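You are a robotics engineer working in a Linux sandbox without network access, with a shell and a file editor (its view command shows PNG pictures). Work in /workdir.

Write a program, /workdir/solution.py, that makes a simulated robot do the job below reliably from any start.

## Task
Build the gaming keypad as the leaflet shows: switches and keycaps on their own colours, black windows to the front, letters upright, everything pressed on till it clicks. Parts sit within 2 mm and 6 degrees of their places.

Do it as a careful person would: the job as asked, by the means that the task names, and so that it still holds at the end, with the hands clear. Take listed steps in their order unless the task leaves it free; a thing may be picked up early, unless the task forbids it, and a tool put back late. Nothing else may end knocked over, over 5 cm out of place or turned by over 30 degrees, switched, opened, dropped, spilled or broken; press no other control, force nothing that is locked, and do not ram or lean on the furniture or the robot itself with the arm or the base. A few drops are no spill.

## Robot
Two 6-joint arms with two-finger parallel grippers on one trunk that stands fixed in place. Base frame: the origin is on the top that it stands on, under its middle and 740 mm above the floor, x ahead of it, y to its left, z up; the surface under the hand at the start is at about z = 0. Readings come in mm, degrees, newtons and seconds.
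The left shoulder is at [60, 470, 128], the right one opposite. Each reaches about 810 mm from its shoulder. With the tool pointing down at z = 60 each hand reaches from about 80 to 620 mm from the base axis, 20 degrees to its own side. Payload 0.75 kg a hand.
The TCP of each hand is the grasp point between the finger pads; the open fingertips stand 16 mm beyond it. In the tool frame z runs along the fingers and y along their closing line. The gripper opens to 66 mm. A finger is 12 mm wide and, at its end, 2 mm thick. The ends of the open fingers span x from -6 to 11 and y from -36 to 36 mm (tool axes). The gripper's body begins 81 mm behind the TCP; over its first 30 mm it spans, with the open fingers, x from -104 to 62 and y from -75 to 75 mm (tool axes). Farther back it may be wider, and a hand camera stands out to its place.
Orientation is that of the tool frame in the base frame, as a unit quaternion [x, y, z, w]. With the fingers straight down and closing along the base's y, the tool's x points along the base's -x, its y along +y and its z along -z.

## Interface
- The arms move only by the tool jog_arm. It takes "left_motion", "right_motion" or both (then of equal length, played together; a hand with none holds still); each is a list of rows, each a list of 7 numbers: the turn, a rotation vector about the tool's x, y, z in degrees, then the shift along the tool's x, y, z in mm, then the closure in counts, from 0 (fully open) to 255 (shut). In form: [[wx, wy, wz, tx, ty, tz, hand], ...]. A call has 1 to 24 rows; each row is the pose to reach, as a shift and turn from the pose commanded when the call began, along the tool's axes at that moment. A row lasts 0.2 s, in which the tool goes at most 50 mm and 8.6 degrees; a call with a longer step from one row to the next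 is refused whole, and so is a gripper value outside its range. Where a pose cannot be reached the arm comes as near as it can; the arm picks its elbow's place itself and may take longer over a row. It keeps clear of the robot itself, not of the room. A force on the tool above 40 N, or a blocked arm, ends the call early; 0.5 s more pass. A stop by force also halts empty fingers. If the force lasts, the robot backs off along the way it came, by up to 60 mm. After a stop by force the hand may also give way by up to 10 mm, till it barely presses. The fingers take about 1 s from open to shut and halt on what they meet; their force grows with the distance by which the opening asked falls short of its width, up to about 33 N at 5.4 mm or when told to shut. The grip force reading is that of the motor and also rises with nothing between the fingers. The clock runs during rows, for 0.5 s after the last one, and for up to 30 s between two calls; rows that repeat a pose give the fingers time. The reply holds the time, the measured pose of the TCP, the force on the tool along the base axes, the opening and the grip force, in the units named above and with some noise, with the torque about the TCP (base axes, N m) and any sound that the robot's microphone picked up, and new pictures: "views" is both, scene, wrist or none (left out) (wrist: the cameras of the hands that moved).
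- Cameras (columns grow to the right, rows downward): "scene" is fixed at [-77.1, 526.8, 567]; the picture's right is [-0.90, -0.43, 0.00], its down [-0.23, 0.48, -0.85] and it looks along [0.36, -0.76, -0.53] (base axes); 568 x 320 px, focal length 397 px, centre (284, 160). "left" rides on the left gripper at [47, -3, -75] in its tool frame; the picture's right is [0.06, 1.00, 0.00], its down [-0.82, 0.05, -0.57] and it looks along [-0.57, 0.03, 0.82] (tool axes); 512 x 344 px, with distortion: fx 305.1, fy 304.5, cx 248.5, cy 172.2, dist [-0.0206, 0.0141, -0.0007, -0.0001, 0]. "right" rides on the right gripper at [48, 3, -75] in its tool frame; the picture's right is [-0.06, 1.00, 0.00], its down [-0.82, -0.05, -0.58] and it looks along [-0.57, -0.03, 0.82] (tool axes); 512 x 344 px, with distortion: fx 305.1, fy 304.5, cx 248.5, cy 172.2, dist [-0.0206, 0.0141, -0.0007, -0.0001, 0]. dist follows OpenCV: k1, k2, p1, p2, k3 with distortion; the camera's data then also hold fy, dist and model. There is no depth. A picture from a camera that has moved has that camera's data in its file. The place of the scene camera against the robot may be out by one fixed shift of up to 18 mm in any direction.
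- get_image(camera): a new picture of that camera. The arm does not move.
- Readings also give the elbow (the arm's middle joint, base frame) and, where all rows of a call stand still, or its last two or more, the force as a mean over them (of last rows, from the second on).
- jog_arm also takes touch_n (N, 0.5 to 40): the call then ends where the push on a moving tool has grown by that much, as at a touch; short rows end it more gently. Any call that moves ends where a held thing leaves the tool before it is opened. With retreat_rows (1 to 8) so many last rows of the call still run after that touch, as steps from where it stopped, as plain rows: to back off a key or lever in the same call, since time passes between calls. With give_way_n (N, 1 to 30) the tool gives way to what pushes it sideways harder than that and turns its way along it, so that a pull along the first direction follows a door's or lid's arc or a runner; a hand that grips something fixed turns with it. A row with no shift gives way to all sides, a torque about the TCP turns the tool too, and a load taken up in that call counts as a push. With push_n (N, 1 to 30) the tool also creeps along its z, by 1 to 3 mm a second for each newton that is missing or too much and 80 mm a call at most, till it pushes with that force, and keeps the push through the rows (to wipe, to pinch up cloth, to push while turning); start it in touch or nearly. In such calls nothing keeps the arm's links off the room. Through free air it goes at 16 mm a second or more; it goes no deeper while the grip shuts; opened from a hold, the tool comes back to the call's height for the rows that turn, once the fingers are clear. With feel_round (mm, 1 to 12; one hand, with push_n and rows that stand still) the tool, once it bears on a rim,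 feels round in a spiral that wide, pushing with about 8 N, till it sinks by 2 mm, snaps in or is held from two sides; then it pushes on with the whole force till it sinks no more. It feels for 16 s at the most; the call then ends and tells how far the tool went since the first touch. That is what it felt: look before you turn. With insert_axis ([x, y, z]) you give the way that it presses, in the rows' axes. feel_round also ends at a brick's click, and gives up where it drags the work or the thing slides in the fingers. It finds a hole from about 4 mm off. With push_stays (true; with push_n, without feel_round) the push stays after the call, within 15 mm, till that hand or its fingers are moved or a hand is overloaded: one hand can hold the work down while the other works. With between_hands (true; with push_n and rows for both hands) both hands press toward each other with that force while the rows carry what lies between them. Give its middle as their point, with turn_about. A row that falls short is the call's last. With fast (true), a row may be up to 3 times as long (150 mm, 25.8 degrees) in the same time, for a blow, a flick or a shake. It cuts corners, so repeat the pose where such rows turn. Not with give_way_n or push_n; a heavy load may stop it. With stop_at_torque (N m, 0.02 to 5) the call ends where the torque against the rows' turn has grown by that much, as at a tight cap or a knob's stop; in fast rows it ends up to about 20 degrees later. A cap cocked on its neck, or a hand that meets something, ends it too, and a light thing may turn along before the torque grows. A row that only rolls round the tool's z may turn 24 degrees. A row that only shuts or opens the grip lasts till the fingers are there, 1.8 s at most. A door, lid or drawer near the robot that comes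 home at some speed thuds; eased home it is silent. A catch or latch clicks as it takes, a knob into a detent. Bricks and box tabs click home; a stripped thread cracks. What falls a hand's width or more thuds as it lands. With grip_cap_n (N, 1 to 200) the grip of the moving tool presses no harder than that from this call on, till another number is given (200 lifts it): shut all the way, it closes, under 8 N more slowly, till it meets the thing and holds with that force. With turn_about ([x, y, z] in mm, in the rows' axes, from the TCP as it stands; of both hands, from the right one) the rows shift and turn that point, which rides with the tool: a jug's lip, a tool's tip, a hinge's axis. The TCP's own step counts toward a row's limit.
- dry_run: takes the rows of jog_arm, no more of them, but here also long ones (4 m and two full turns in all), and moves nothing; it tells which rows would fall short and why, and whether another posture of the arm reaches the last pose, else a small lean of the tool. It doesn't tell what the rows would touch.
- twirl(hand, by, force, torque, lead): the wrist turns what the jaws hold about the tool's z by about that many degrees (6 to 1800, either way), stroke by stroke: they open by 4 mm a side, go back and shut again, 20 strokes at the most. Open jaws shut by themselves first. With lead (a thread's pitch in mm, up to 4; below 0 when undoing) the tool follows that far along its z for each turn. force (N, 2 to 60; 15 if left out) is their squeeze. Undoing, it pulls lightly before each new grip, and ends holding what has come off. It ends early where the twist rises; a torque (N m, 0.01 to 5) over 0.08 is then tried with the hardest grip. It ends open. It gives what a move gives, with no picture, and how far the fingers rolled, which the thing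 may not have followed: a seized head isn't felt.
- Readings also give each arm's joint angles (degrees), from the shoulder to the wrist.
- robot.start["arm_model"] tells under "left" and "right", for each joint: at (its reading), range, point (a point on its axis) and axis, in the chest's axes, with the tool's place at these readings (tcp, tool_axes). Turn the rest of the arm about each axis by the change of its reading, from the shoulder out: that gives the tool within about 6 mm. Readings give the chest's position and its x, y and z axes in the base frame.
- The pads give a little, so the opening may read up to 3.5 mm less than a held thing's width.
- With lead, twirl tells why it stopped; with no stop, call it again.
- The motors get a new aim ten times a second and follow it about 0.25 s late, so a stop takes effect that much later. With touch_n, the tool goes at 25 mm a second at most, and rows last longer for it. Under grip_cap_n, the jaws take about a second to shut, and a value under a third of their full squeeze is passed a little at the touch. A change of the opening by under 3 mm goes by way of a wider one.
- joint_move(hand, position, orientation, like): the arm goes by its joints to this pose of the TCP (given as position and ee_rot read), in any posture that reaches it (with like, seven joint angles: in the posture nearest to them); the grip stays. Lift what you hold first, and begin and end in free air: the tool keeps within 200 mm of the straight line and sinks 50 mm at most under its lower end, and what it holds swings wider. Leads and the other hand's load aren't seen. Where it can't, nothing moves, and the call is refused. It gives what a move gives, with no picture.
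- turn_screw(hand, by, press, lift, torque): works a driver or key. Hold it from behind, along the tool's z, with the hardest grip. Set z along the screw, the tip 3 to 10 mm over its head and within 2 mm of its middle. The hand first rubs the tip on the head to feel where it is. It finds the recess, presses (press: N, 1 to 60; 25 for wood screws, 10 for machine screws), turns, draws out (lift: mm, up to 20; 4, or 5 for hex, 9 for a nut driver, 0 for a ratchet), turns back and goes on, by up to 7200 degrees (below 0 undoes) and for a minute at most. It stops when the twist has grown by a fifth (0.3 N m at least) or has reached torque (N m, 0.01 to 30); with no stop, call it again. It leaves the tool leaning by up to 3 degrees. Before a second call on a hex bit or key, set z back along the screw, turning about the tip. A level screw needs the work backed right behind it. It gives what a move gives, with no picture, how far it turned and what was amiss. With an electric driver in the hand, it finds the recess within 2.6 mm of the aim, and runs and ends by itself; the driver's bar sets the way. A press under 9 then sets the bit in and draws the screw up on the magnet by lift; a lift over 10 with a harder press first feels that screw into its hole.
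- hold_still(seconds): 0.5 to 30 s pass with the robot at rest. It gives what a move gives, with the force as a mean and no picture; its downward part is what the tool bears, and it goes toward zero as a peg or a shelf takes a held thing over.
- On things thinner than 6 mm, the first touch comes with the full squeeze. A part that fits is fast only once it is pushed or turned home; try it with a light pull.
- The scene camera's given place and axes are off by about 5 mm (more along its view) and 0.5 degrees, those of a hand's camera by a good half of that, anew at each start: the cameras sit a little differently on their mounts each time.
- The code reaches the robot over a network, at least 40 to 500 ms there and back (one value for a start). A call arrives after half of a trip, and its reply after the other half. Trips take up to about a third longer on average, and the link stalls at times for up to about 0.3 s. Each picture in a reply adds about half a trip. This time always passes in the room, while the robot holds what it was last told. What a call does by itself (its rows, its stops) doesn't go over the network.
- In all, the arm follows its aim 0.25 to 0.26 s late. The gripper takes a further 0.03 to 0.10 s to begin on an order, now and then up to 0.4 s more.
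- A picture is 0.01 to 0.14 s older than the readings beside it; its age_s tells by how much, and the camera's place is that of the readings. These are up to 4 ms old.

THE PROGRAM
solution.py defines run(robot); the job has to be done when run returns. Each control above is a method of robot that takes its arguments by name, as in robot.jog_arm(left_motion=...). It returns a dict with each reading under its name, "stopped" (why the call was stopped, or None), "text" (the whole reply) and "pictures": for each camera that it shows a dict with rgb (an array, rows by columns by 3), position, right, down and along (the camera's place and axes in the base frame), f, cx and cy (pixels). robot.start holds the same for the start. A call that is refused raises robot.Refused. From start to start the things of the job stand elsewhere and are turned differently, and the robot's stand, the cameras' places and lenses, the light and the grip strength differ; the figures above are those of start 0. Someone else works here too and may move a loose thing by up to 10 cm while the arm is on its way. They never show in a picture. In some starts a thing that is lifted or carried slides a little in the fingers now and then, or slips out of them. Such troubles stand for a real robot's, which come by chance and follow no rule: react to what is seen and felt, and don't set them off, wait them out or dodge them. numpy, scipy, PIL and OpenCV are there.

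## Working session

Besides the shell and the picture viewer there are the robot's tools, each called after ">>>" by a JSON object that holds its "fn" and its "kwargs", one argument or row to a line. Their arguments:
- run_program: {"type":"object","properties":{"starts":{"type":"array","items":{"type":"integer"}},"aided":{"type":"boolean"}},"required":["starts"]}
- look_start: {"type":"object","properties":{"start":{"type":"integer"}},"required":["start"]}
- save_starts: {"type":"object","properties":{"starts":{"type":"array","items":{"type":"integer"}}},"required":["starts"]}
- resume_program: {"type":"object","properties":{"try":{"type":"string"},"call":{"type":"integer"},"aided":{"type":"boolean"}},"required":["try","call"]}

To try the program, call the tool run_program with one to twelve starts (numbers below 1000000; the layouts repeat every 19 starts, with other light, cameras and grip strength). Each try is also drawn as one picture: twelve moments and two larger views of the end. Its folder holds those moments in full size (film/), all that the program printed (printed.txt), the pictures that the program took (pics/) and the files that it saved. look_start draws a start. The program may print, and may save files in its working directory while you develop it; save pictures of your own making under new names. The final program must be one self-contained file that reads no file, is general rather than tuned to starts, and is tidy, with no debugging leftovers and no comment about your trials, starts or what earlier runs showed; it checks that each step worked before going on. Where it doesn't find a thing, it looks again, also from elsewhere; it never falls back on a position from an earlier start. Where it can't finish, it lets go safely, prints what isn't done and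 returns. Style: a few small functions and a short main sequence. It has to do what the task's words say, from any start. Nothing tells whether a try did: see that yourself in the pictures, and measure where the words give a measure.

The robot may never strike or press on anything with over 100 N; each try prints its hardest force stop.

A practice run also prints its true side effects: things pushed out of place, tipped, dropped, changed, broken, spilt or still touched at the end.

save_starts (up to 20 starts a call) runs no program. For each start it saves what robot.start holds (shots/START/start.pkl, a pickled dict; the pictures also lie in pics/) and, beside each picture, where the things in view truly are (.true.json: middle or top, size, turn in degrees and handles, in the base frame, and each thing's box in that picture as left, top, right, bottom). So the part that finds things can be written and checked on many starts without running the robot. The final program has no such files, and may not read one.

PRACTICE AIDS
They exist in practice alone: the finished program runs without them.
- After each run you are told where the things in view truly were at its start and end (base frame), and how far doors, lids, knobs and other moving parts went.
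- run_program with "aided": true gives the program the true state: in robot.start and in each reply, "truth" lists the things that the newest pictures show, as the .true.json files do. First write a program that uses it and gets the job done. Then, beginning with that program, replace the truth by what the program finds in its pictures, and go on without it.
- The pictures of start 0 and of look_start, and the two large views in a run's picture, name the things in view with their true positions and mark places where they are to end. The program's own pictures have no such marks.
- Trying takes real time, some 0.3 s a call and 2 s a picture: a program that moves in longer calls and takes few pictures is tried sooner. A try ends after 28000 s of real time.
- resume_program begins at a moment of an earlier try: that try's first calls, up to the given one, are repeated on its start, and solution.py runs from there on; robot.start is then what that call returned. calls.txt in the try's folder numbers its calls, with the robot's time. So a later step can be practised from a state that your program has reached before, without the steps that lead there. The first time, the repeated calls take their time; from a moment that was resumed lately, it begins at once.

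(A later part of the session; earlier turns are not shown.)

View /workdir/my/scenes6.png

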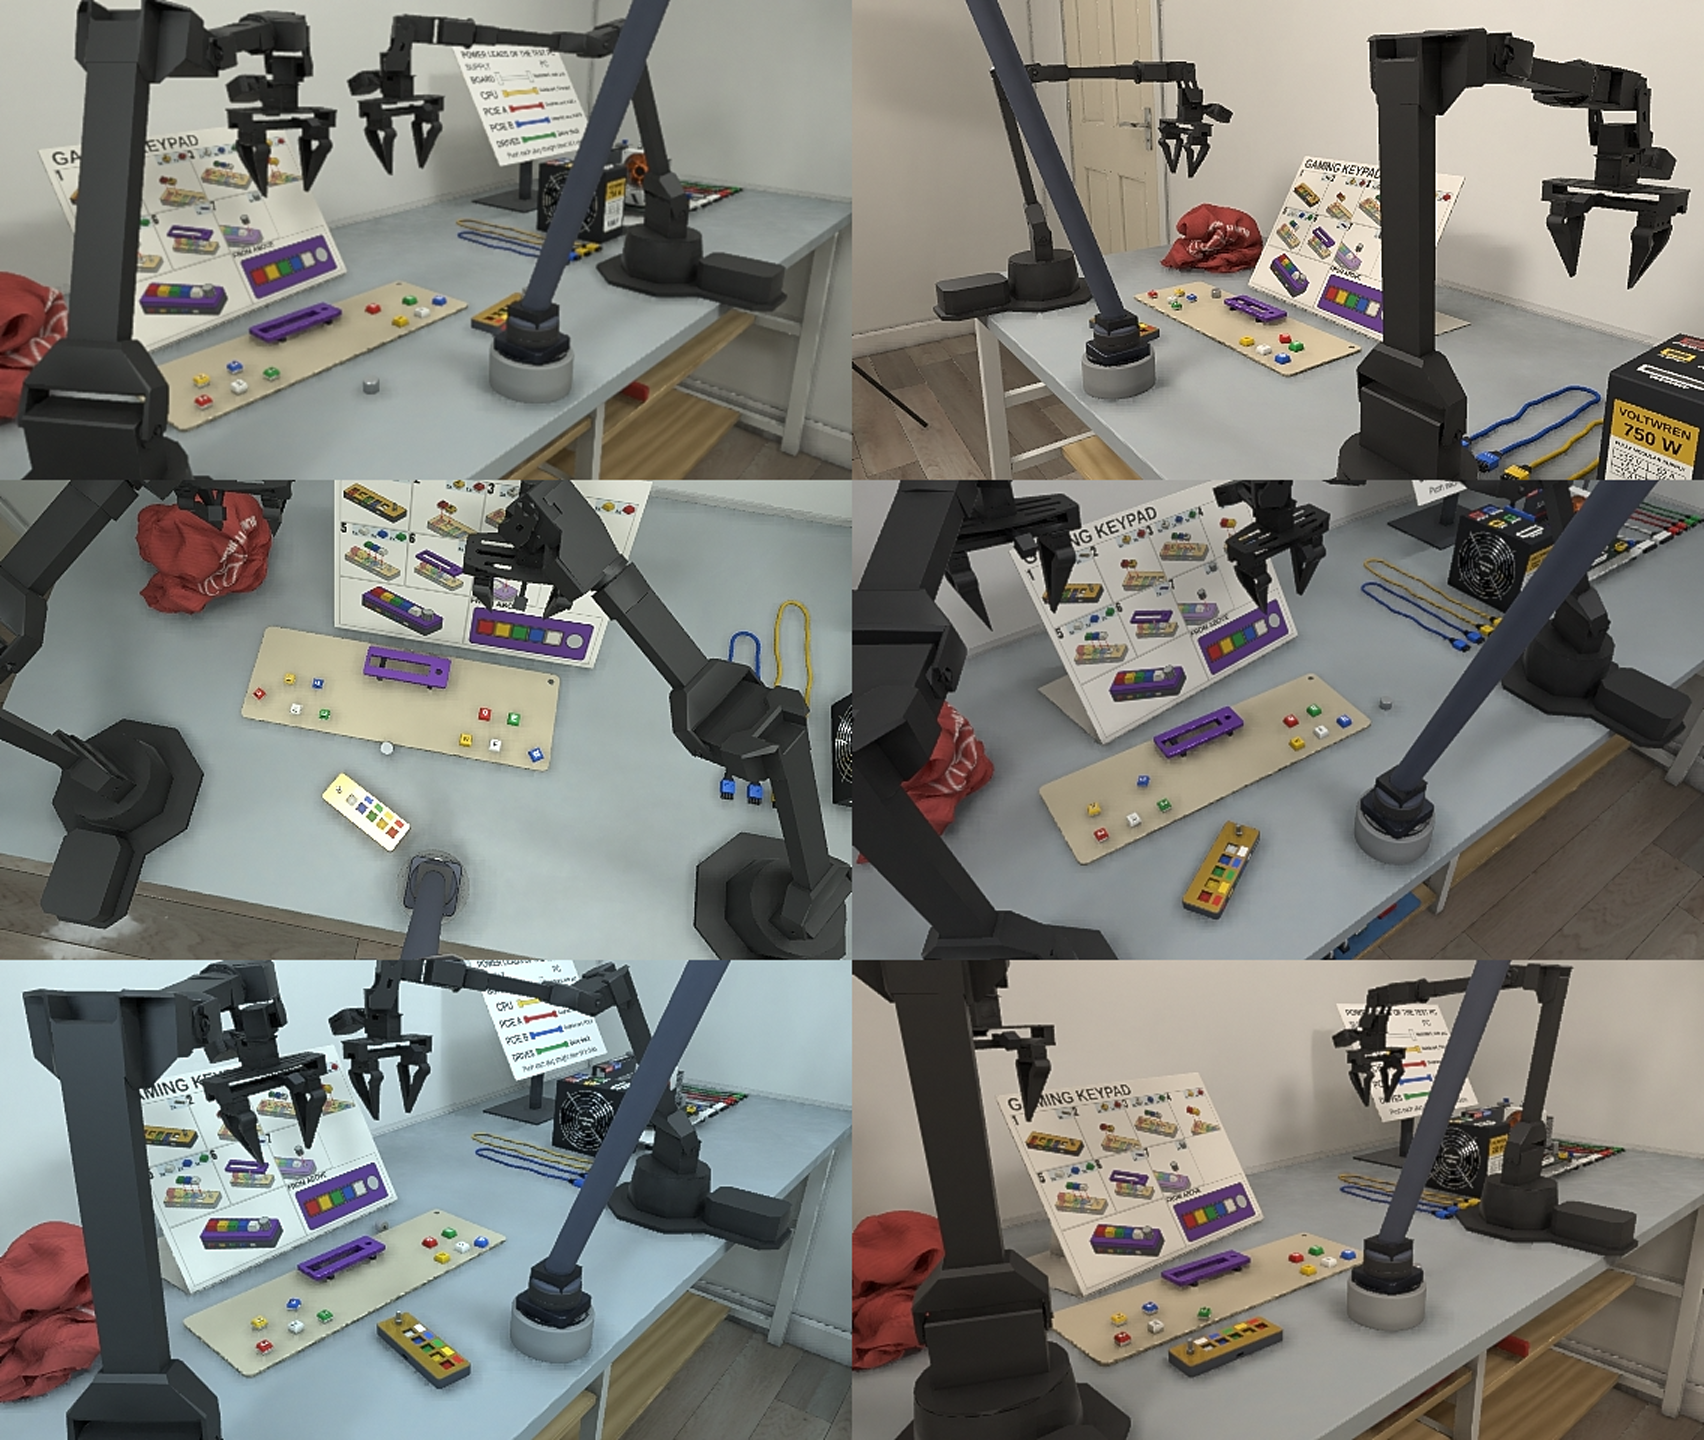

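View /workdir/my/scenes12.png

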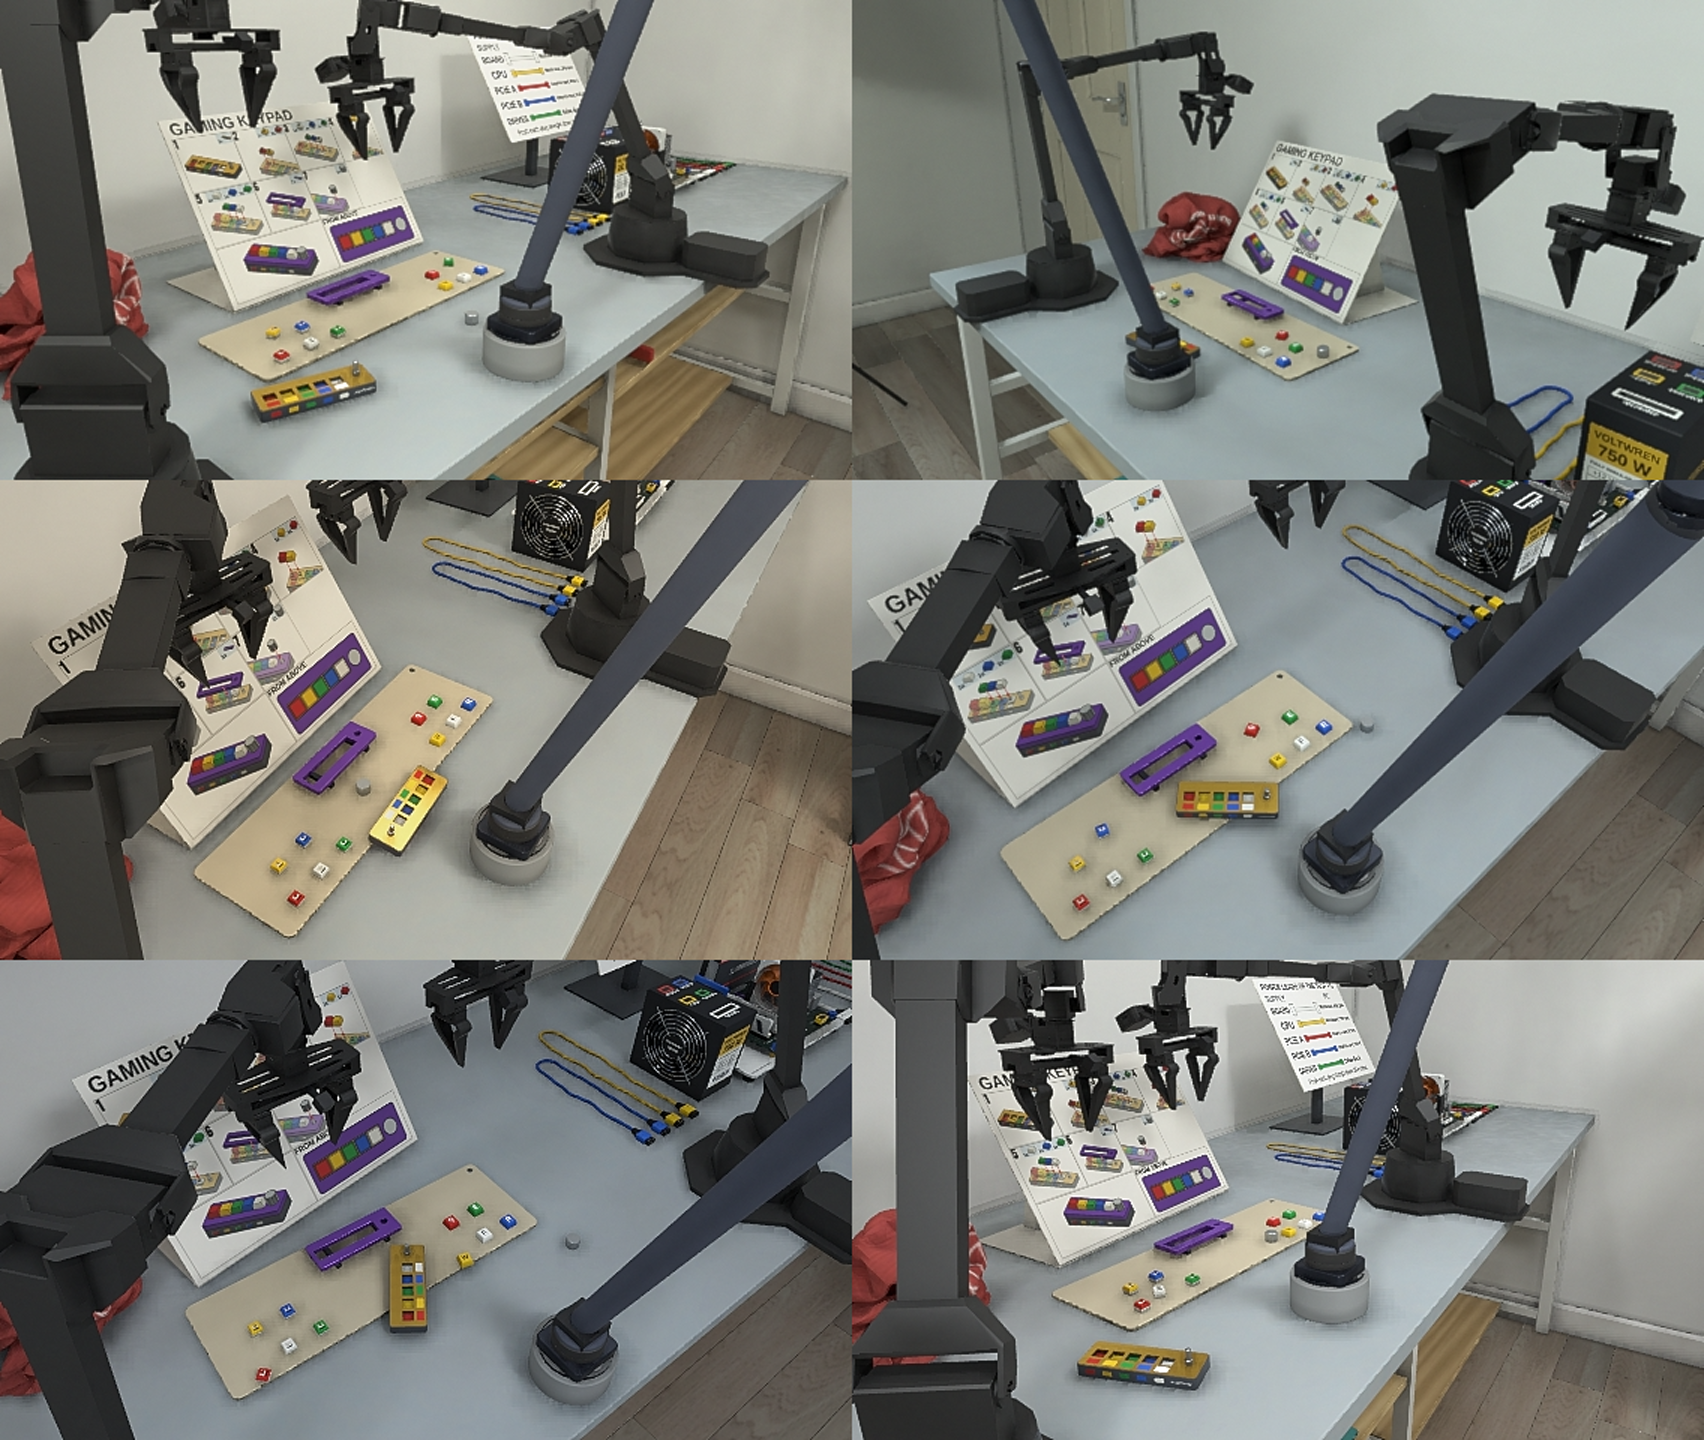

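```bash
cd /workdir; mkdir -p dev; cat > dev/base0.py <<'EOF'
import numpy as np, cv2, pickle, json
from scipy.spatial.transform import Rotation as Rot
np.set_printoptions(precision=2, suppress=True, linewidth=200)
DOWN = np.diag([-1.0, 1.0, -1.0])
def rz(d): return Rot.from_euler('z', d, degrees=True).as_matrix()
def ry(d): return Rot.from_euler('y', d, degrees=True).as_matrix()
def rx(d): return Rot.from_euler('x', d, degrees=True).as_matrix()
class Arm:
    def __init__(s, robot, side):
        s.robot, s.side, s.grip = robot, side, 0
        s.take(robot.start)
    def take(s, r):
        s.r = r
        s.p = np.array(r[s.side + '_position'], float)
        s.R = Rot.from_quat(r[s.side + '_ee_rot']).as_matrix()
        s.f = np.array(r[s.side + '_wrist_force'])
        s.w = r[s.side + '_width']
        s.q = np.array(r[s.side + '_joint angles'])
        return r
    def jog(s, rows, **kw):
        return s.take(s.robot.jog_arm(**{s.side + '_motion': [[float(v) for v in r] for r in rows]}, **kw))
    def by(s, dp, dR=np.eye(3), step=35, n=None, hold=0, **kw):
        t = s.R.T @ np.array(dp, float)
        w = s.R.T @ Rot.from_matrix(dR).as_rotvec(degrees=True)
        n = n or int(max(1, np.ceil(np.linalg.norm(t) / step), np.ceil(np.linalg.norm(w) / 8)))
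        rows = [[*(w * k / n), *(t * k / n), s.grip] for k in range(1, n + 1)]
        return s.jog(rows + rows[-1:] * hold, **kw)
    def goto(s, p, R, **kw):
        return s.by(np.array(p, float) - s.p, R @ s.R.T, **kw)
    def pic(s):
        r = s.take(s.robot.get_image(camera=s.side))
        return r['pictures'][s.side]
def truth(r, name):
    for t in r['truth']:
        if t['name'] == name: return t
EOF
cat dev/base0.py > solution.py; cat >> solution.py <<'EOF'
def run(robot):
    print(robot.start.keys())
    print(robot.start['truth'])
    L, Rr = Arm(robot, 'left'), Arm(robot, 'right')
    r = Rr.goto([250, -250, 220], DOWN); print(r['text']); print(r.keys())
    for y in (180, 70, -30):
        r = L.goto([330, y, 230], ry(-22) @ DOWN, views='wrist'); print(r['text'])
    r = L.goto([330, 70, 130], ry(-22) @ DOWN, views='wrist')
    r = L.goto([243, 56, 120], DOWN, views='wrist'); print(r['text'])
    r = L.goto([243, 56, 65], DOWN, views='wrist'); print(r['text'])
    r = L.goto([243, 26, 65], DOWN, views='wrist'); print(r['text'])
    r = L.goto([324, 56, 65], DOWN, views='wrist')
    r = L.goto([280, 150, 60], DOWN, views='wrist')
    r = L.goto([235, 165, 45], DOWN, views='wrist')
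    r = L.goto([235, 235, 45], DOWN, views='wrist')
    r = L.goto([250, 200, 150], DOWN, views='wrist')
    r = Rr.goto([250, -100, 120], DOWN, views='wrist')
    r = Rr.goto([250, -100, 45], DOWN, views='wrist')
    print(r['truth'])
EOF
```

```text
(no output)
```

>>> {"fn": "run_program", "kwargs": {
  "starts": [3],
  "aided": true
}}

```text
start 3: the program ran to its end; ended at 20 s after 15 calls; force stops 0; side effects: none; picture: runs/003_start3/film.png
truly, at the start (base frame, mm): keypad case middle [243.0, 56.0, 23.0], turned -89.0 degrees; red key switch middle [222.0, 255.0, 14.0], turned -89.0 degrees; yellow key switch middle [269.0, 233.0, 14.0], turned -89.0 degrees; green key switch middle [224.0, 165.0, 14.0], turned -89.0 degrees; blue key switch middle [270.0, 188.0, 14.0], turned -89.0 degrees; white key switch middle [208.0, 214.0, 14.0], turned -9.0 degrees; red keycap middle [277.0, -76.0, 11.0], turned -89.0 degrees; yellow keycap middle [228.0, -42.0, 11.0], turned 96.0 degrees; green keycap middle [278.0, -121.0, 11.0], turned -89.0 degrees; blue keycap middle [231.0, -145.0, 11.0], turned -89.0 degrees; white keycap middle [213.0, -105.0, 11.0], turned -148.0 degrees; keypad top frame middle [325.0, 57.0, 17.0], turned -89.0 degrees; volume knob middle [280.0, 150.0, 14.0], turned 176.0 degrees; small beige work board middle [281.0, 56.0, 7.0], turned -89.0 degrees; keypad leaflet middle [528.0, 74.0, 133.0], turned -96.0 degrees; red t-shirt middle [463.0, 413.0, 44.0]
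truly, at the end (base frame, mm): keypad case middle [243.0, 56.0, 23.0], turned -89.0 degrees; red key switch middle [222.0, 255.0, 14.0], turned -89.0 degrees; yellow key switch middle [269.0, 233.0, 14.0], turned -89.0 degrees; green key switch middle [224.0, 165.0, 14.0], turned -89.0 degrees; blue key switch middle [270.0, 188.0, 14.0], turned -89.0 degrees; white key switch middle [208.0, 214.0, 14.0], turned -9.0 degrees; red keycap middle [277.0, -76.0, 11.0], turned -89.0 degrees; yellow keycap middle [228.0, -42.0, 11.0], turned 96.0 degrees; green keycap middle [278.0, -121.0, 11.0], turned -89.0 degrees; blue keycap middle [231.0, -145.0, 11.0], turned -89.0 degrees; white keycap middle [213.0, -105.0, 11.0], turned -148.0 degrees; keypad top frame middle [325.0, 57.0, 17.0], turned -89.0 degrees; volume knob middle [280.0, 150.0, 14.0], turned 176.0 degrees; small beige work board middle [281.0, 56.0, 7.0], turned -89.0 degrees; keypad leaflet middle [528.0, 74.0, 133.0], turned -96.0 degrees; red t-shirt middle [463.0, 413.0, 44.0]
106.0, 0.1, 87.0, 49.5]
right_elbow: [53.6, -475.4, 434.0]
left joints allow a turn about the tool's z of: [240.0, -100.0]
chest position: [-0.0, 0.0, 128.0]
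chest axes: [[1.0, 0.0, 0.0], [0.0, 1.0, 0.0], [0.0, 0.0, 1.0]]
[{'name': 'keypad case', 'centre': [243.0, 56.0, 23.0], 'size': [132.0, 48.0, 34.0], 'yaw': -89.0, 'tilt': 0, 'foot_top_z': [6.0, 40.0]}, {'name': 'red key switch', 'centre': [222.0, 255.0, 14.0], 'size': [16.0, 16.0, 15.0], 'yaw': -89.0, 'tilt': 0, 'foot_top_z': [6.0, 21.0]}, {'name': 'yellow key switch', 'centre': [269.0, 233.0, 14.0], 'size': [16.0, 16.0, 15.0], 'yaw': -89.0, 'tilt': 0, 'foot_top_z': [6.0, 21.0]}, {'name': 'green key switch', 'centre': [224.0, 165.0, 14.0], 'size': [16.0, 16.0, 15.0], 'yaw': -89.0, 'tilt': 0, 'foot_top_z': [6.0, 21.0]}, {'name': 'blue key switch', 'centre': [270.0, 188.0, 14.0], 'size': [16.0, 16.0, 15.0], 'yaw': -89.0, 'tilt': 0, 'foot_top_z': [6.0, 21.0]}, {'name': 'white key switch', 'centre': [208.0, 214.0, 14.0], 'size': [16.0, 16.0, 15.0], 'yaw': -9.0, 'tilt': 0, 'foot_top_z': [6.0, 21.0]}, {'name': 'red keycap', 'centre': [277.0, -76.0, 11.0], 'size': [18.0, 18.0, 10.0], 'yaw': -89.0, 'tilt': 0, 'foot_top_z': [6.0, 16.0]}, {'name': 'yellow keycap', 'centre': [228.0, -42.0, 11.0], 'size': [18.0, 18.0, 10.0], 'yaw': 96.0, 'tilt': 0, 'foot_top_z': [6.0, 16.0]}, {'name': 'green keycap', 'centre': [278.0, -121.0, 11.0], 'size': [18.0, 18.0, 10.0], 'yaw': -89.0, 'tilt': 0, 'foot_top_z': [6.0, 16.0]}, {'name': 'blue keycap', 'centre': [231.0, -145.0, 11.0], 'size': [18.0, 18.0, 10.0], 'yaw': -89.0, 'tilt': 0, 'foot_top_z': [6.0, 16.0]}, {'name': 'white keycap', 'centre': [213.0, -105.0, 11.0], 'size': [18.0, 18.0, 10.0], 'yaw': -148.0, 'tilt': 0, 'foot_top_z': [6.0, 16.0]}, {'name': 'keypad top frame', 'centre': [325.0, 57.0, 17.0], 'size': [132.0, 48.0, 8.0], 'yaw': -89.0, 'tilt': 0, 'foot_top_z': [13.0, 21.0]}, {'name': 'volume knob', 'centre': [280.0, 150.0, 14.0], 'size':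 [20.0, 20.0, 15.0], 'yaw': 176.0, 'tilt': 0, 'foot_top_z': [6.0, 21.0]}, {'name': 'small beige work board', 'centre': [281.0, 56.0, 7.0], 'size': [480.0, 160.0, 13.0], 'yaw': -89.0, 'tilt': 0, 'foot_top_z': [0.0, 13.0]}, {'name': 'keypad leaflet', 'centre': [528.0, 74.0, 133.0], 'size': [420.0, 193.0, 265.0], 'yaw': -96.0, 'tilt': 0, 'foot_top_z': [0.0, 265.0]}, {'name': 'red t-shirt', 'centre': [463.0, 413.0, 44.0], 'corners': [[378.0, 514.0, 2.0], [399.0, 337.0, 61.0], [553.0, 342.0, 3.0], [527.0, 560.0, 7.0]], 'top_z': 144.0}]
```

```bash
cd /workdir; ls runs/003_start3 runs/003_start3/pics runs/003_start3/film; cat runs/003_start3/calls.txt | cut -c1-200; sed -n 3,50p runs/003_start3/printed.txt | cut -c1-600
cat > dev/mont.py <<'EOF'
import sys, cv2, numpy as np, glob
def mont(ims, cols, scale=1.0, out='my/m.png'):
    ims=[cv2.resize(i,None,fx=scale,fy=scale,interpolation=cv2.INTER_CUBIC if scale>=1 else cv2.INTER_AREA) for i in ims]
    h=max(i.shape[0] for i in ims); w=max(i.shape[1] for i in ims)
    rows=(len(ims)+cols-1)//cols
    M=np.zeros((rows*h,cols*w,3),np.uint8)
    for k,i in enumerate(ims): M[k//cols*h:k//cols*h+i.shape[0],k%cols*w:k%cols*w+i.shape[1]]=i
    cv2.imwrite('/workdir/'+out,M)
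if __name__=='__main__':
    cols=int(sys.argv[1]); sc=float(sys.argv[2]); rot=int(sys.argv[3])
    ims=[]
    for f in sys.argv[4:]:
        i=cv2.imread(f)
        if rot: i=np.ascontiguousarray(i[::-1,::-1])
        cv2.putText(i,f.split('/')[-1][:-4],(3,12),0,0.4,(0,255,255),1)
        ims.append(i)
    mont(ims,cols,sc)
EOF
```

```text
runs/003_start3:
calls.txt
film
film.png
pics
printed.txt
solution.py

runs/003_start3/film:
00_0s.png
01_0s.png
02_6s.png
03_6s.png
04_6s.png
05_11s.png
06_11s.png
07_17s.png
08_17s.png
09_17s.png
10_20s.png
11_20s.png

runs/003_start3/pics:
000_left.json
000_left.png
000_right.json
000_right.png
000_scene.json
000_scene.png
002_left.json
002_left.png
003_left.json
003_left.png
004_left.json
004_left.png
006_left.json
006_left.png
007_left.json
007_left.png
008_left.json
008_left.png
009_left.json
009_left.png
011_left.json
011_left.png
012_left.json
012_left.png
013_left.json
013_left.png
014_left.json
014_left.png
015_left.json
015_left.png
017_right.json
017_right.png
018_right.json
018_right.png
1 1.9 s jog_arm
2 3.0 s jog_arm
3 4.4 s jog_arm
4 5.9 s jog_arm
5 7.6 s jog_arm
6 9.0 s jog_arm
7 10.1 s jog_arm
8 11.0 s jog_arm
9 12.2 s jog_arm
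10 13.4 s jog_arm
11 14.4 s jog_arm
12 15.4 s jog_arm
13 16.8 s jog_arm
14 18.6 s jog_arm
15 19.9 s jog_arm
t: 1.9
left_position: [290.2, 202.8, 280.2]
left_ee_rot: [0.002, 1.0, 0.008, -0.007]
left_wrist_force: [-0.5, 0.4, -0.1]
left_wrist_torque: [-0.05, 0.03, 0.02]
left_width: 66.0
left_gripper_force: 0.1
left_joint angles: [49.2, 0.4, 0.0, 79.6, 0.0, 101.3, 49.0]
left_elbow: [97.6, 423.6, 426.8]
right_position: [249.1, -248.7, 220.5]
right_ee_rot: [0.002, 1.0, 0.001, 0.0]
right_wrist_force: [1.6, 2.4, -0.1]
right_wrist_torque: [0.01, 0.03, -0.06]
right_width: 65.9
right_gripper_force: 0.1
right_joint angles: [49.4, -12.9, 0.0, 105.4, 0.1, 87.4, 49.6]
right_elbow: [54.5, -472.7, 436.0]
right joints allow a turn about the tool's z of: [120.0, -220.0]
chest position: [-0.0, 0.0, 128.0]
chest axes: [[1.0, 0.0, 0.0], [0.0, 1.0, 0.0], [0.0, 0.0, 1.0]]
dict_keys(['stopped', 'text', 't', 'left_position', 'left_ee_rot', 'left_wrist_force', 'left_wrist_torque', 'left_width', 'left_gripper_force', 'left_joint angles', 'left_elbow', 'right_position', 'right_ee_rot', 'right_wrist_force', 'right_wrist_torque', 'right_width', 'right_gripper_force', 'right_joint angles', 'right_elbow', "right joints allow a turn about the tool's z of", 'chest position', 'chest axes', 'truth', 'pictures'])
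t: 3.0
left_position: [332.3, 179.4, 228.0]
left_ee_rot: [-0.001, 0.983, 0.003, 0.183]
left_wrist_force: [1.2, -2.3, 0.5]
left_wrist_torque: [0.02, 0.04, -0.01]
left_width: 66.0
left_gripper_force: 0.1
left_joint angles: [55.5, -1.0, 0.0, 93.8, -18.0, 75.9, 58.3]
left_elbow: [89.6, 426.0, 429.8]
right_position: [248.7, -249.6, 220.0]
right_ee_rot: [0.002, 1.0, 0.003, 0.002]
right_wrist_force: [1.9, 1.8, 1.7]
right_wrist_torque: [-0.04, 0.04, -0.03]
right_width: 65.9
right_gripper_force: 0.0
right_joint angles: [49.4, -13.2, 0.0, 105.9, 0.1, 87.1, 49.5]
right_elbow: [53.6, -475.4, 434.0]
left joints allow a turn about the tool's z of: [230.0, -110.0]
chest position: [-0.0, 0.0, 128.0]
chest axes: [[1.0, 0.0, 0.0], [0.0, 1.0, 0.0], [0.0, 0.0, 1.0]]
t: 4.4
left_position: [327.6, 74.7, 232.6]
left_ee_rot: [0.003, 0.98, 0.001, 0.197]
left_wrist_force: [-2.1, 3.8, -1.6]
left_wrist_torque: [0.01, -0.01, -0.04]
left_width: 66.0
left_gripper_force: 0.1
```

```bash
cd /workdir; P=runs/003_start3/pics; python3 dev/mont.py 2 1.6 1 $P/002_left.png $P/003_left.png $P/004_left.png $P/006_left.png; cp my/m.png my/m1.png;  python3 dev/mont.py 2 1.8 1 $P/007_left.png $P/008_left.png $P/011_left.png $P/012_left.png $P/013_left.png $P/018_right.png
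```

```text
(no output)
```

View /workdir/my/m1.png

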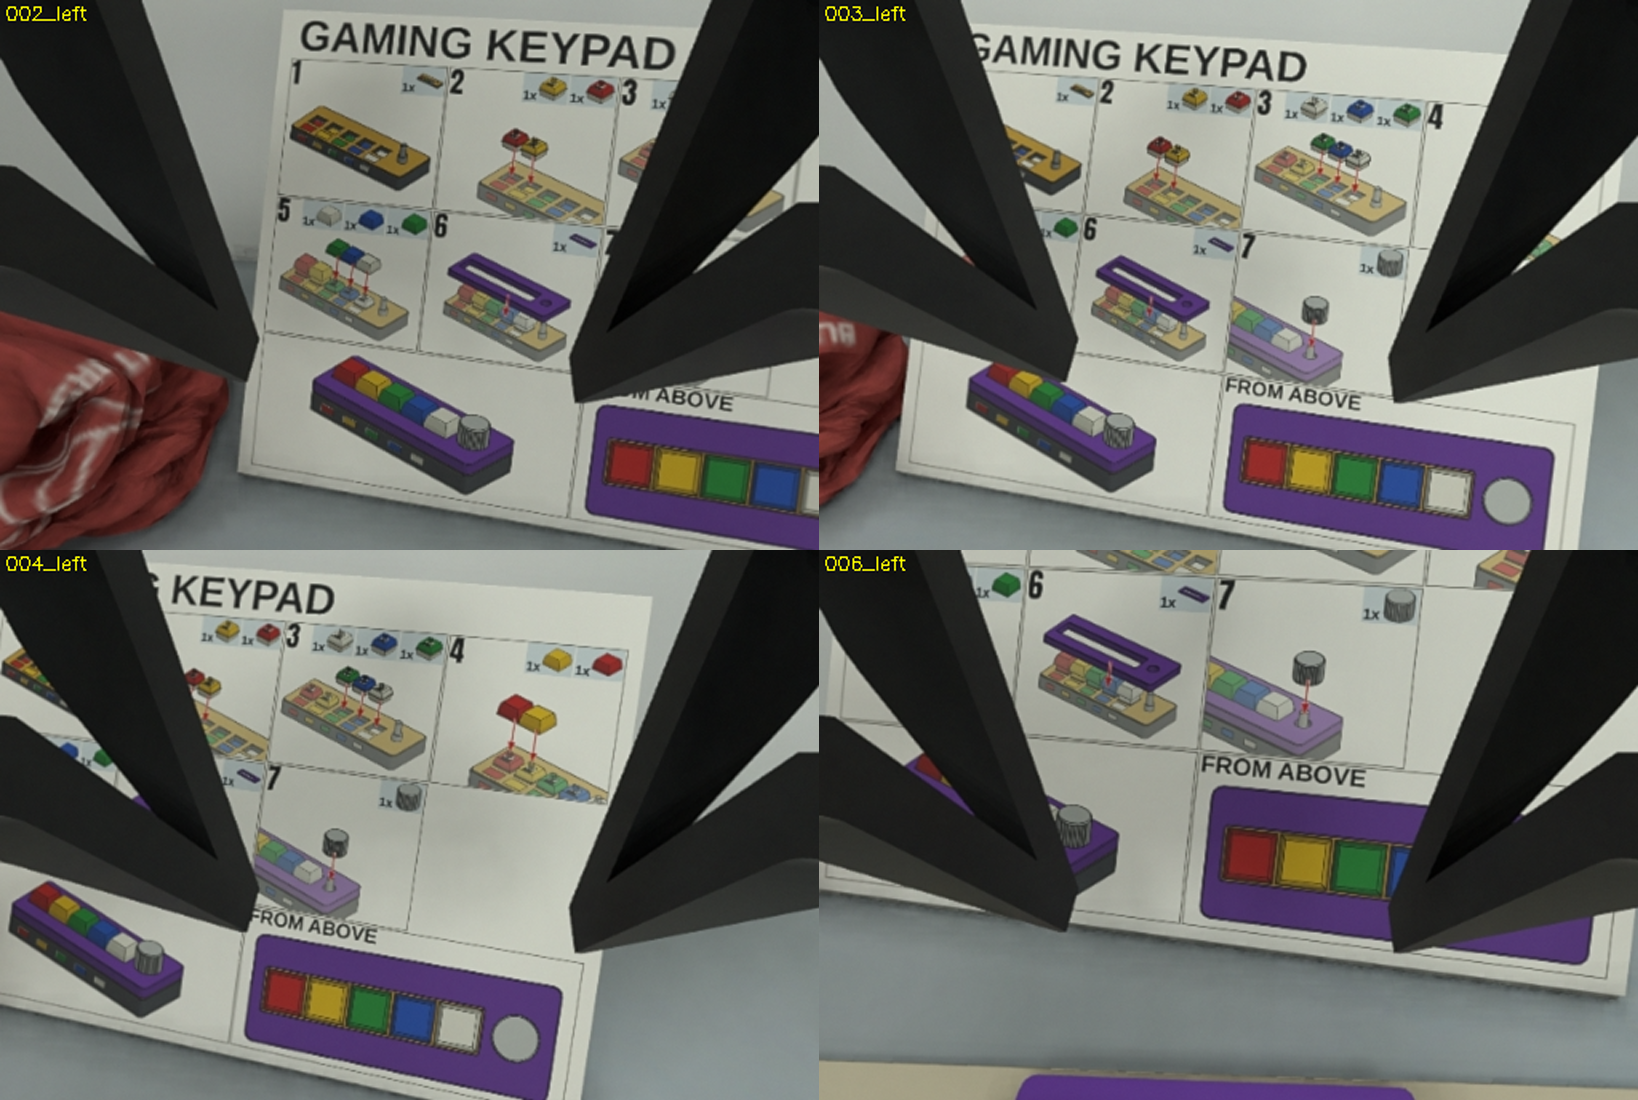

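View /workdir/my/m.png

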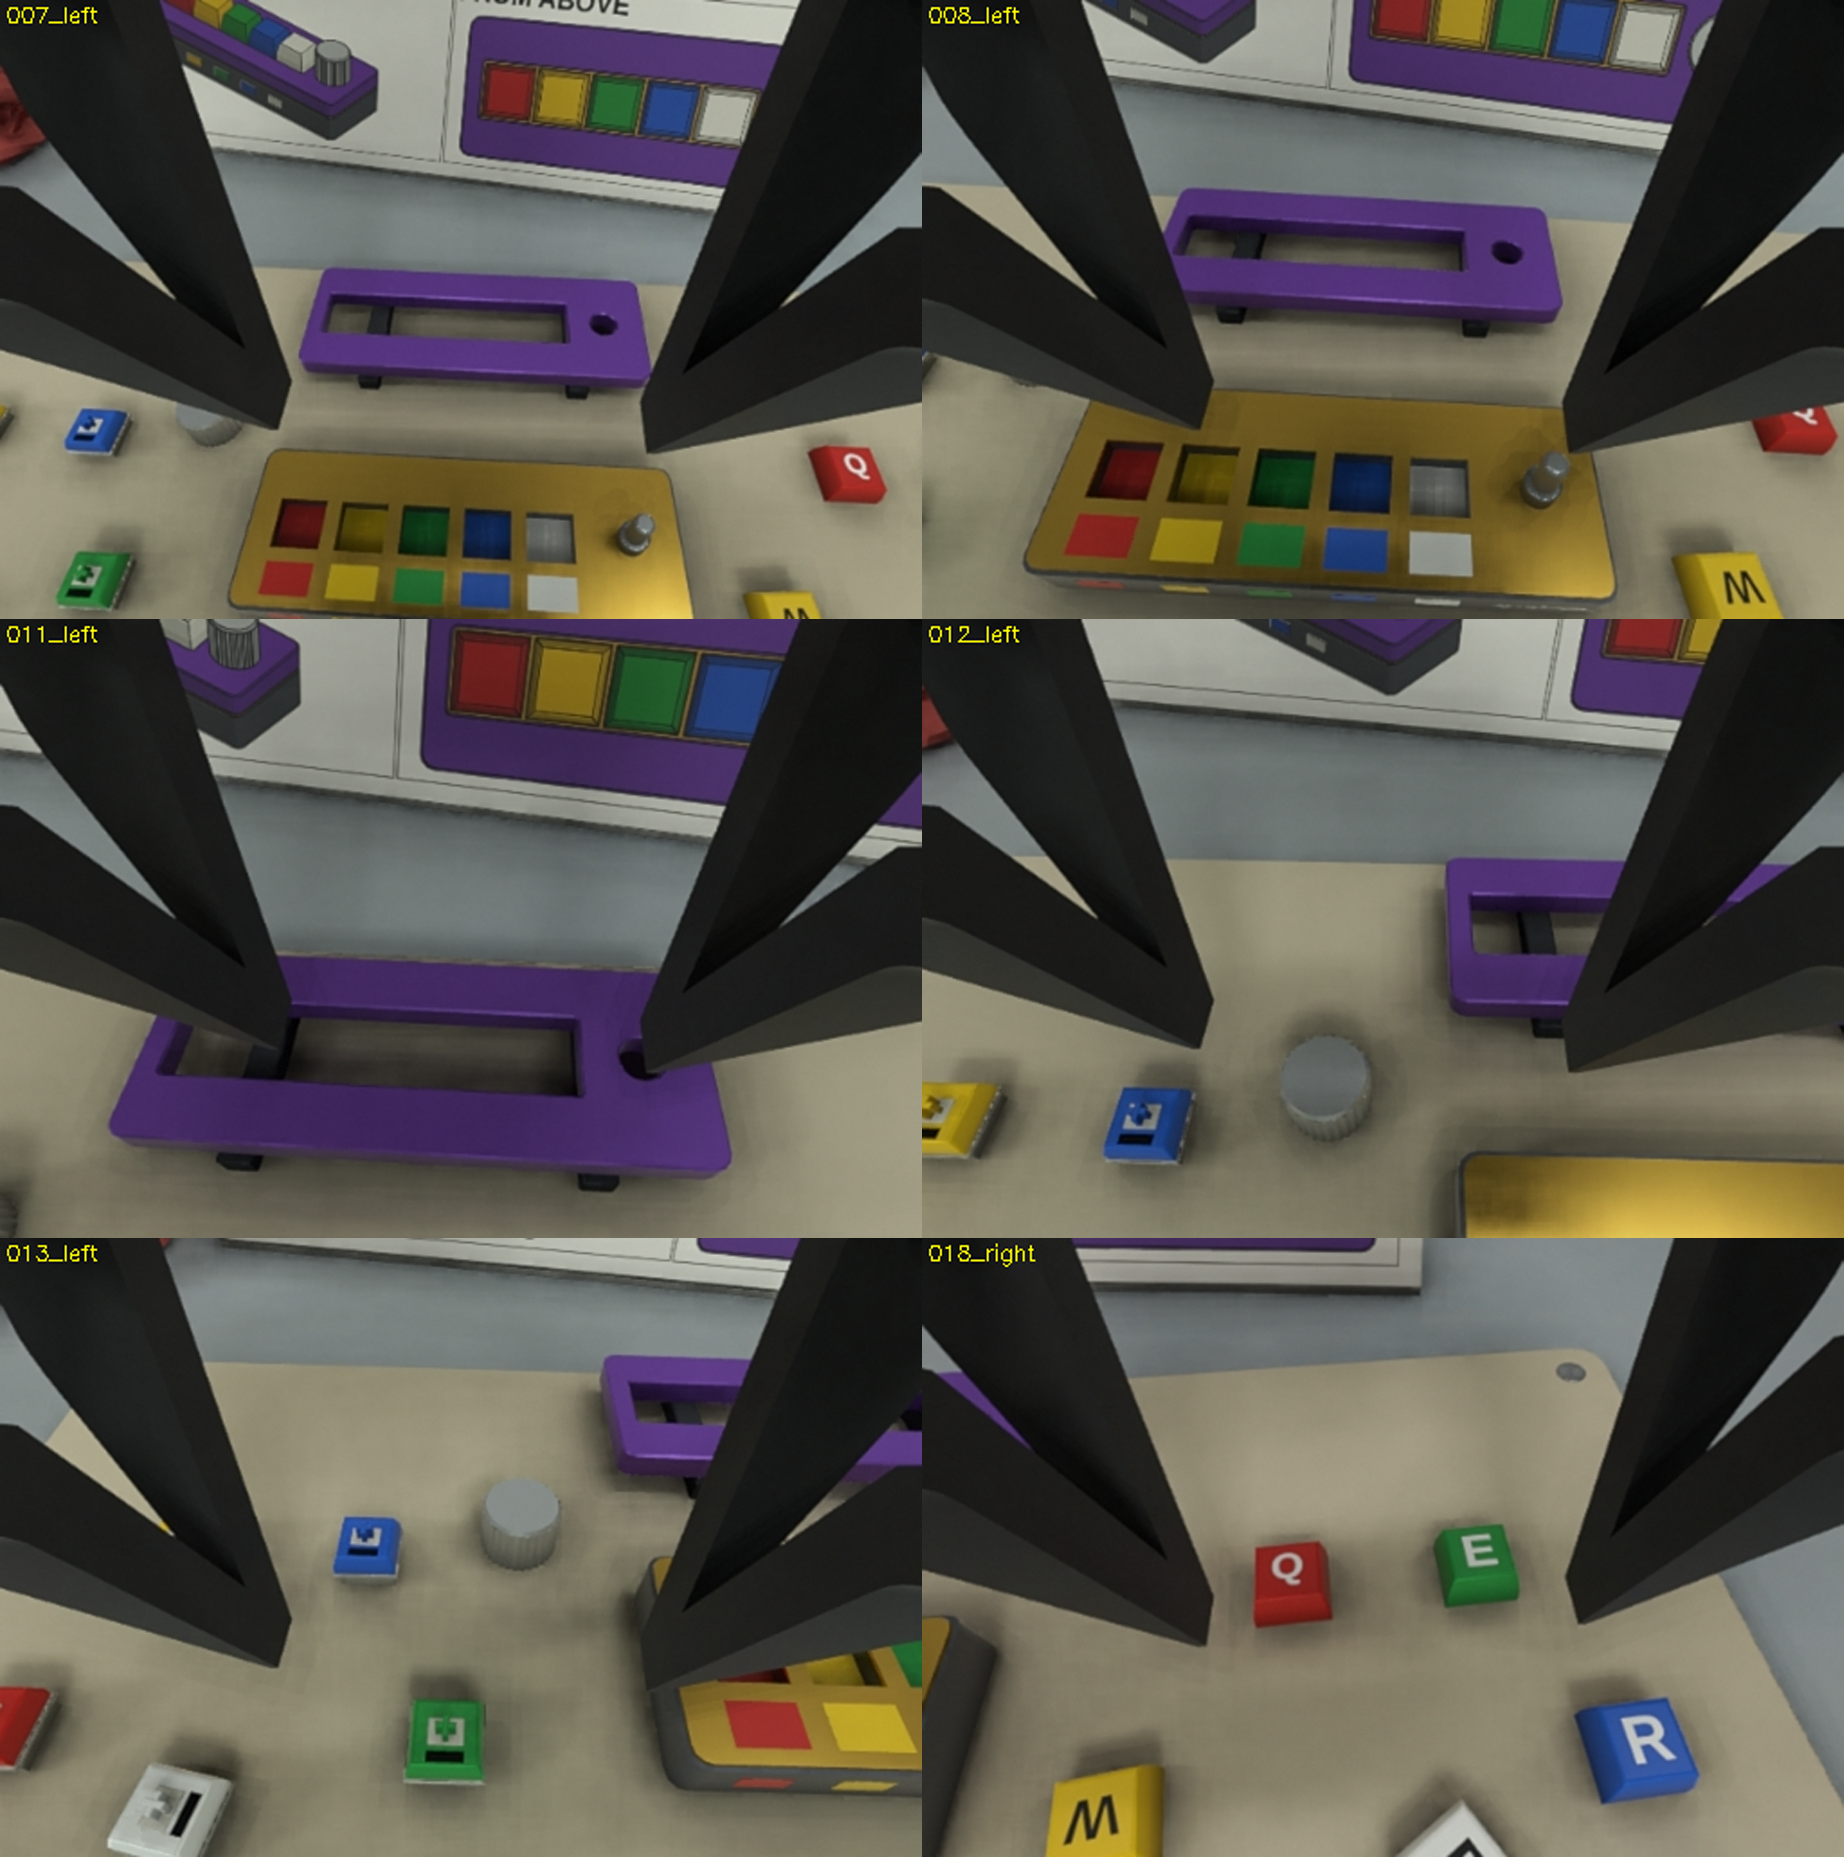

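```bash
cd /workdir; cat dev/base0.py > solution.py; cat >> solution.py <<'EOF'
def run(robot):
    L, Rr = Arm(robot, 'left'), Arm(robot, 'right')
    Rr.goto([250, -250, 220], DOWN)
    R0 = rz(-90) @ DOWN
    L.goto([243, 56, 120], R0)
    L.goto([243, 56, 70], R0)
    print(robot.dry_run(left_motion=[[0,0,0,0,0,20,0],[0,0,0,400,0,20,0],[0,0,200,0,0,20,0]]))
    def show(tag):
        print(tag, L.p, Rot.from_matrix(L.R @ R0.T).as_rotvec(degrees=True), L.q, L.f, L.r['t'])
    show('start')
    for k in range(3):
        robot.hold_still(seconds=1); L.jog([[0,0,0,0,0,0,0]]); show('zero')
    for ax in range(3):
        for sg in (1, -1):
            for k in range(7):
                d = np.zeros(3); d[ax] = sg * 0.7
                L.by(d); show(f'ax{ax} {sg}')
    for k in range(2):
        L.by([0,0,20]); show('up')
        L.by([0,0,-20]); show('down')
    for k in range(2):
        L.by([0,0,20], n=8); show('up slow')
        L.by([0,0,-20], n=8); show('down slow')
    L.goto([243, 56, 120], R0)
    L.goto([290, -20, 60], R0)
    L.grip = 200
    L.by([0,0,0]); print(L.w)
    L.grip = 255
    L.by([0,0,0]); print(L.w, L.r['left_gripper_force'])
    show('before touch')
    r = L.by([0,0,-60], touch_n=4, n=12); print(r['text'])
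    show('touched')
    L.by([0,0,0]); show('zero')
    L.by([0,0,10]); show('up10')
    r = L.by([0,0,0], push_n=8, n=10); print(r['text'])
    show('pushed')
    L.by([0,0,0]); show('zero')
    L.by([0,0,10]); show('up10')
    L.by([0,0,30]); show('up30')
EOF
```

```text
(no output)
```

>>> {"fn": "run_program", "kwargs": {
  "starts": [3]
}}

```text
start 3: the program ran to its end; ended at 71 s after 71 calls; force stops 0; side effects: none; picture: runs/004_start3/film.png
truly, at the start (base frame, mm): keypad case middle [243.0, 56.0, 23.0], turned -89.0 degrees; red key switch middle [222.0, 255.0, 14.0], turned -89.0 degrees; yellow key switch middle [269.0, 233.0, 14.0], turned -89.0 degrees; green key switch middle [224.0, 165.0, 14.0], turned -89.0 degrees; blue key switch middle [270.0, 188.0, 14.0], turned -89.0 degrees; white key switch middle [208.0, 214.0, 14.0], turned -9.0 degrees; red keycap middle [277.0, -76.0, 11.0], turned -89.0 degrees; yellow keycap middle [228.0, -42.0, 11.0], turned 96.0 degrees; green keycap middle [278.0, -121.0, 11.0], turned -89.0 degrees; blue keycap middle [231.0, -145.0, 11.0], turned -89.0 degrees; white keycap middle [213.0, -105.0, 11.0], turned -148.0 degrees; keypad top frame middle [325.0, 57.0, 17.0], turned -89.0 degrees; volume knob middle [280.0, 150.0, 14.0], turned 176.0 degrees; small beige work board middle [281.0, 56.0, 7.0], turned -89.0 degrees; keypad leaflet middle [528.0, 74.0, 133.0], turned -96.0 degrees; red t-shirt middle [463.0, 413.0, 44.0]
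truly, at the end (base frame, mm): keypad case middle [244.0, 55.0, 23.0], turned -89.0 degrees; red key switch middle [222.0, 255.0, 14.0], turned -89.0 degrees; yellow key switch middle [269.0, 233.0, 14.0], turned -89.0 degrees; green key switch middle [224.0, 165.0, 14.0], turned -89.0 degrees; blue key switch middle [270.0, 188.0, 14.0], turned -89.0 degrees; white key switch middle [208.0, 214.0, 14.0], turned -9.0 degrees; red keycap middle [277.0, -76.0, 11.0], turned -89.0 degrees; yellow keycap middle [228.0, -42.0, 11.0], turned 96.0 degrees; green keycap middle [278.0, -121.0, 11.0], turned -89.0 degrees; blue keycap middle [231.0, -145.0, 11.0], turned -89.0 degrees; white keycap middle [213.0, -105.0, 11.0], turned -148.0 degrees; keypad top frame middle [326.0, 57.0, 17.0], turned -89.0 degrees; volume knob middle [280.0, 150.0, 14.0], turned 176.0 degrees; small beige work board middle [282.0, 56.0, 7.0], turned -89.0 degrees; keypad leaflet middle [528.0, 74.0, 133.0], turned -96.0 degrees; blue plug middle [229.0, -456.0, 6.0], turned 90.0 degrees
.0, 22.1]
left_ee_rot: [0.706, 0.708, -0.007, 0.014]
left_wrist_force: [0.8, -0.1, 2.4]
left_wrist_torque: [0.01, 0.03, 0.03]
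left_width: 0.0
left_gripper_force: 21.4
left_joint angles: [64.9, 44.5, 0.0, 60.7, 0.2, 73.1, -25.0]
left_elbow: [168.1, 241.3, 301.5]
right_position: [248.7, -251.7, 220.0]
right_ee_rot: [-0.001, 1.0, 0.003, 0.001]
right_wrist_force: [0.8, 1.2, 0.6]
right_wrist_torque: [-0.02, 0.02, 0.0]
right_width: 65.9
right_gripper_force: 0.1
right_joint angles: [49.0, -13.5, 0.0, 106.2, 0.2, 87.1, 48.9]
right_elbow: [51.4, -480.0, 433.8]
left joints allow a turn about the tool's z of: [150.0, -200.0]
chest position: [-0.0, 0.0, 128.0]
chest axes: [[1.0, 0.0, 0.0], [0.0, 1.0, 0.0], [0.0, 0.0, 1.0]]
stopped in row 12 (left hand): the force on the tool changed by as much as was asked; the commanded pose now lies on the row's line, as far along as the tool got
touched [292.  -27.   22.1] [-1.7  -0.57  0.16] [ 64.9  44.5   0.   60.7   0.2  73.1 -25. ] [ 0.8 -0.1  2.4] 64.6
zero [292.  -27.   22.1] [-1.7  -0.57  0.16] [ 64.9  44.5   0.   60.7   0.2  73.1 -25. ] [ 1.1 -1.2  0.8] 65.4
up10 [290.6 -23.1  23. ] [-0.49 -0.16  0.16] [ 64.9  44.5   0.   60.5   0.1  74.5 -25. ] [-1.2  1.1 -1.3] 66.2
t: 68.7
left_position: [293.7, -29.4, 21.9]
left_ee_rot: [0.705, 0.708, -0.009, 0.021]
left_wrist_force: [-0.2, 1.8, 11.6]
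left_mean force: [-0.55, 1.0, 5.11]
left_wrist_torque: [0.26, 0.03, 0.0]
left_width: 0.0
left_gripper_force: 21.5
left_joint angles: [64.9, 44.5, 0.0, 60.6, 0.1, 72.2, -25.0]
left_elbow: [168.1, 241.3, 301.5]
right_position: [248.6, -251.8, 219.9]
right_ee_rot: [-0.001, 1.0, 0.003, 0.001]
right_wrist_force: [0.9, -0.1, 0.3]
right_mean force: [0.41, 0.6, 0.56]
right_wrist_torque: [-0.03, 0.03, 0.0]
right_width: 65.9
right_gripper_force: 0.0
right_joint angles: [49.0, -13.5, 0.0, 106.2, 0.2, 87.1, 48.9]
right_elbow: [51.4, -480.0, 433.8]
left joints allow a turn about the tool's z of: [150.0, -200.0]
chest position: [-0.0, 0.0, 128.0]
chest axes: [[1.0, 0.0, 0.0001], [0.0, 1.0, 0.0], [-0.0001, 0.0, 1.0]]
pushed [293.7 -29.4  21.9] [-2.43 -0.97  0.24] [ 64.9  44.5   0.   60.6   0.1  72.2 -25. ] [-0.2  1.8 11.6] 68.7
zero [293.7 -29.4  21.9] [-2.51 -1.05  0.16] [ 64.9  44.5   0.   60.6   0.1  72.2 -25. ] [ 0.2  2.1 12.5] 69.5
up10 [293.3 -28.6  22.4] [-2.19 -0.89  0.16] [ 64.9  44.5   0.   60.6   0.1  72.6 -25. ] [-0.9  1.  -0.4] 70.2
up30 [291.1 -24.5  34.8] [-0.32 -0.    0.16] [ 64.9  44.4   0.   58.3   0.1  77.  -25. ] [-0.1 -0.1 -1.8] 71.0
```

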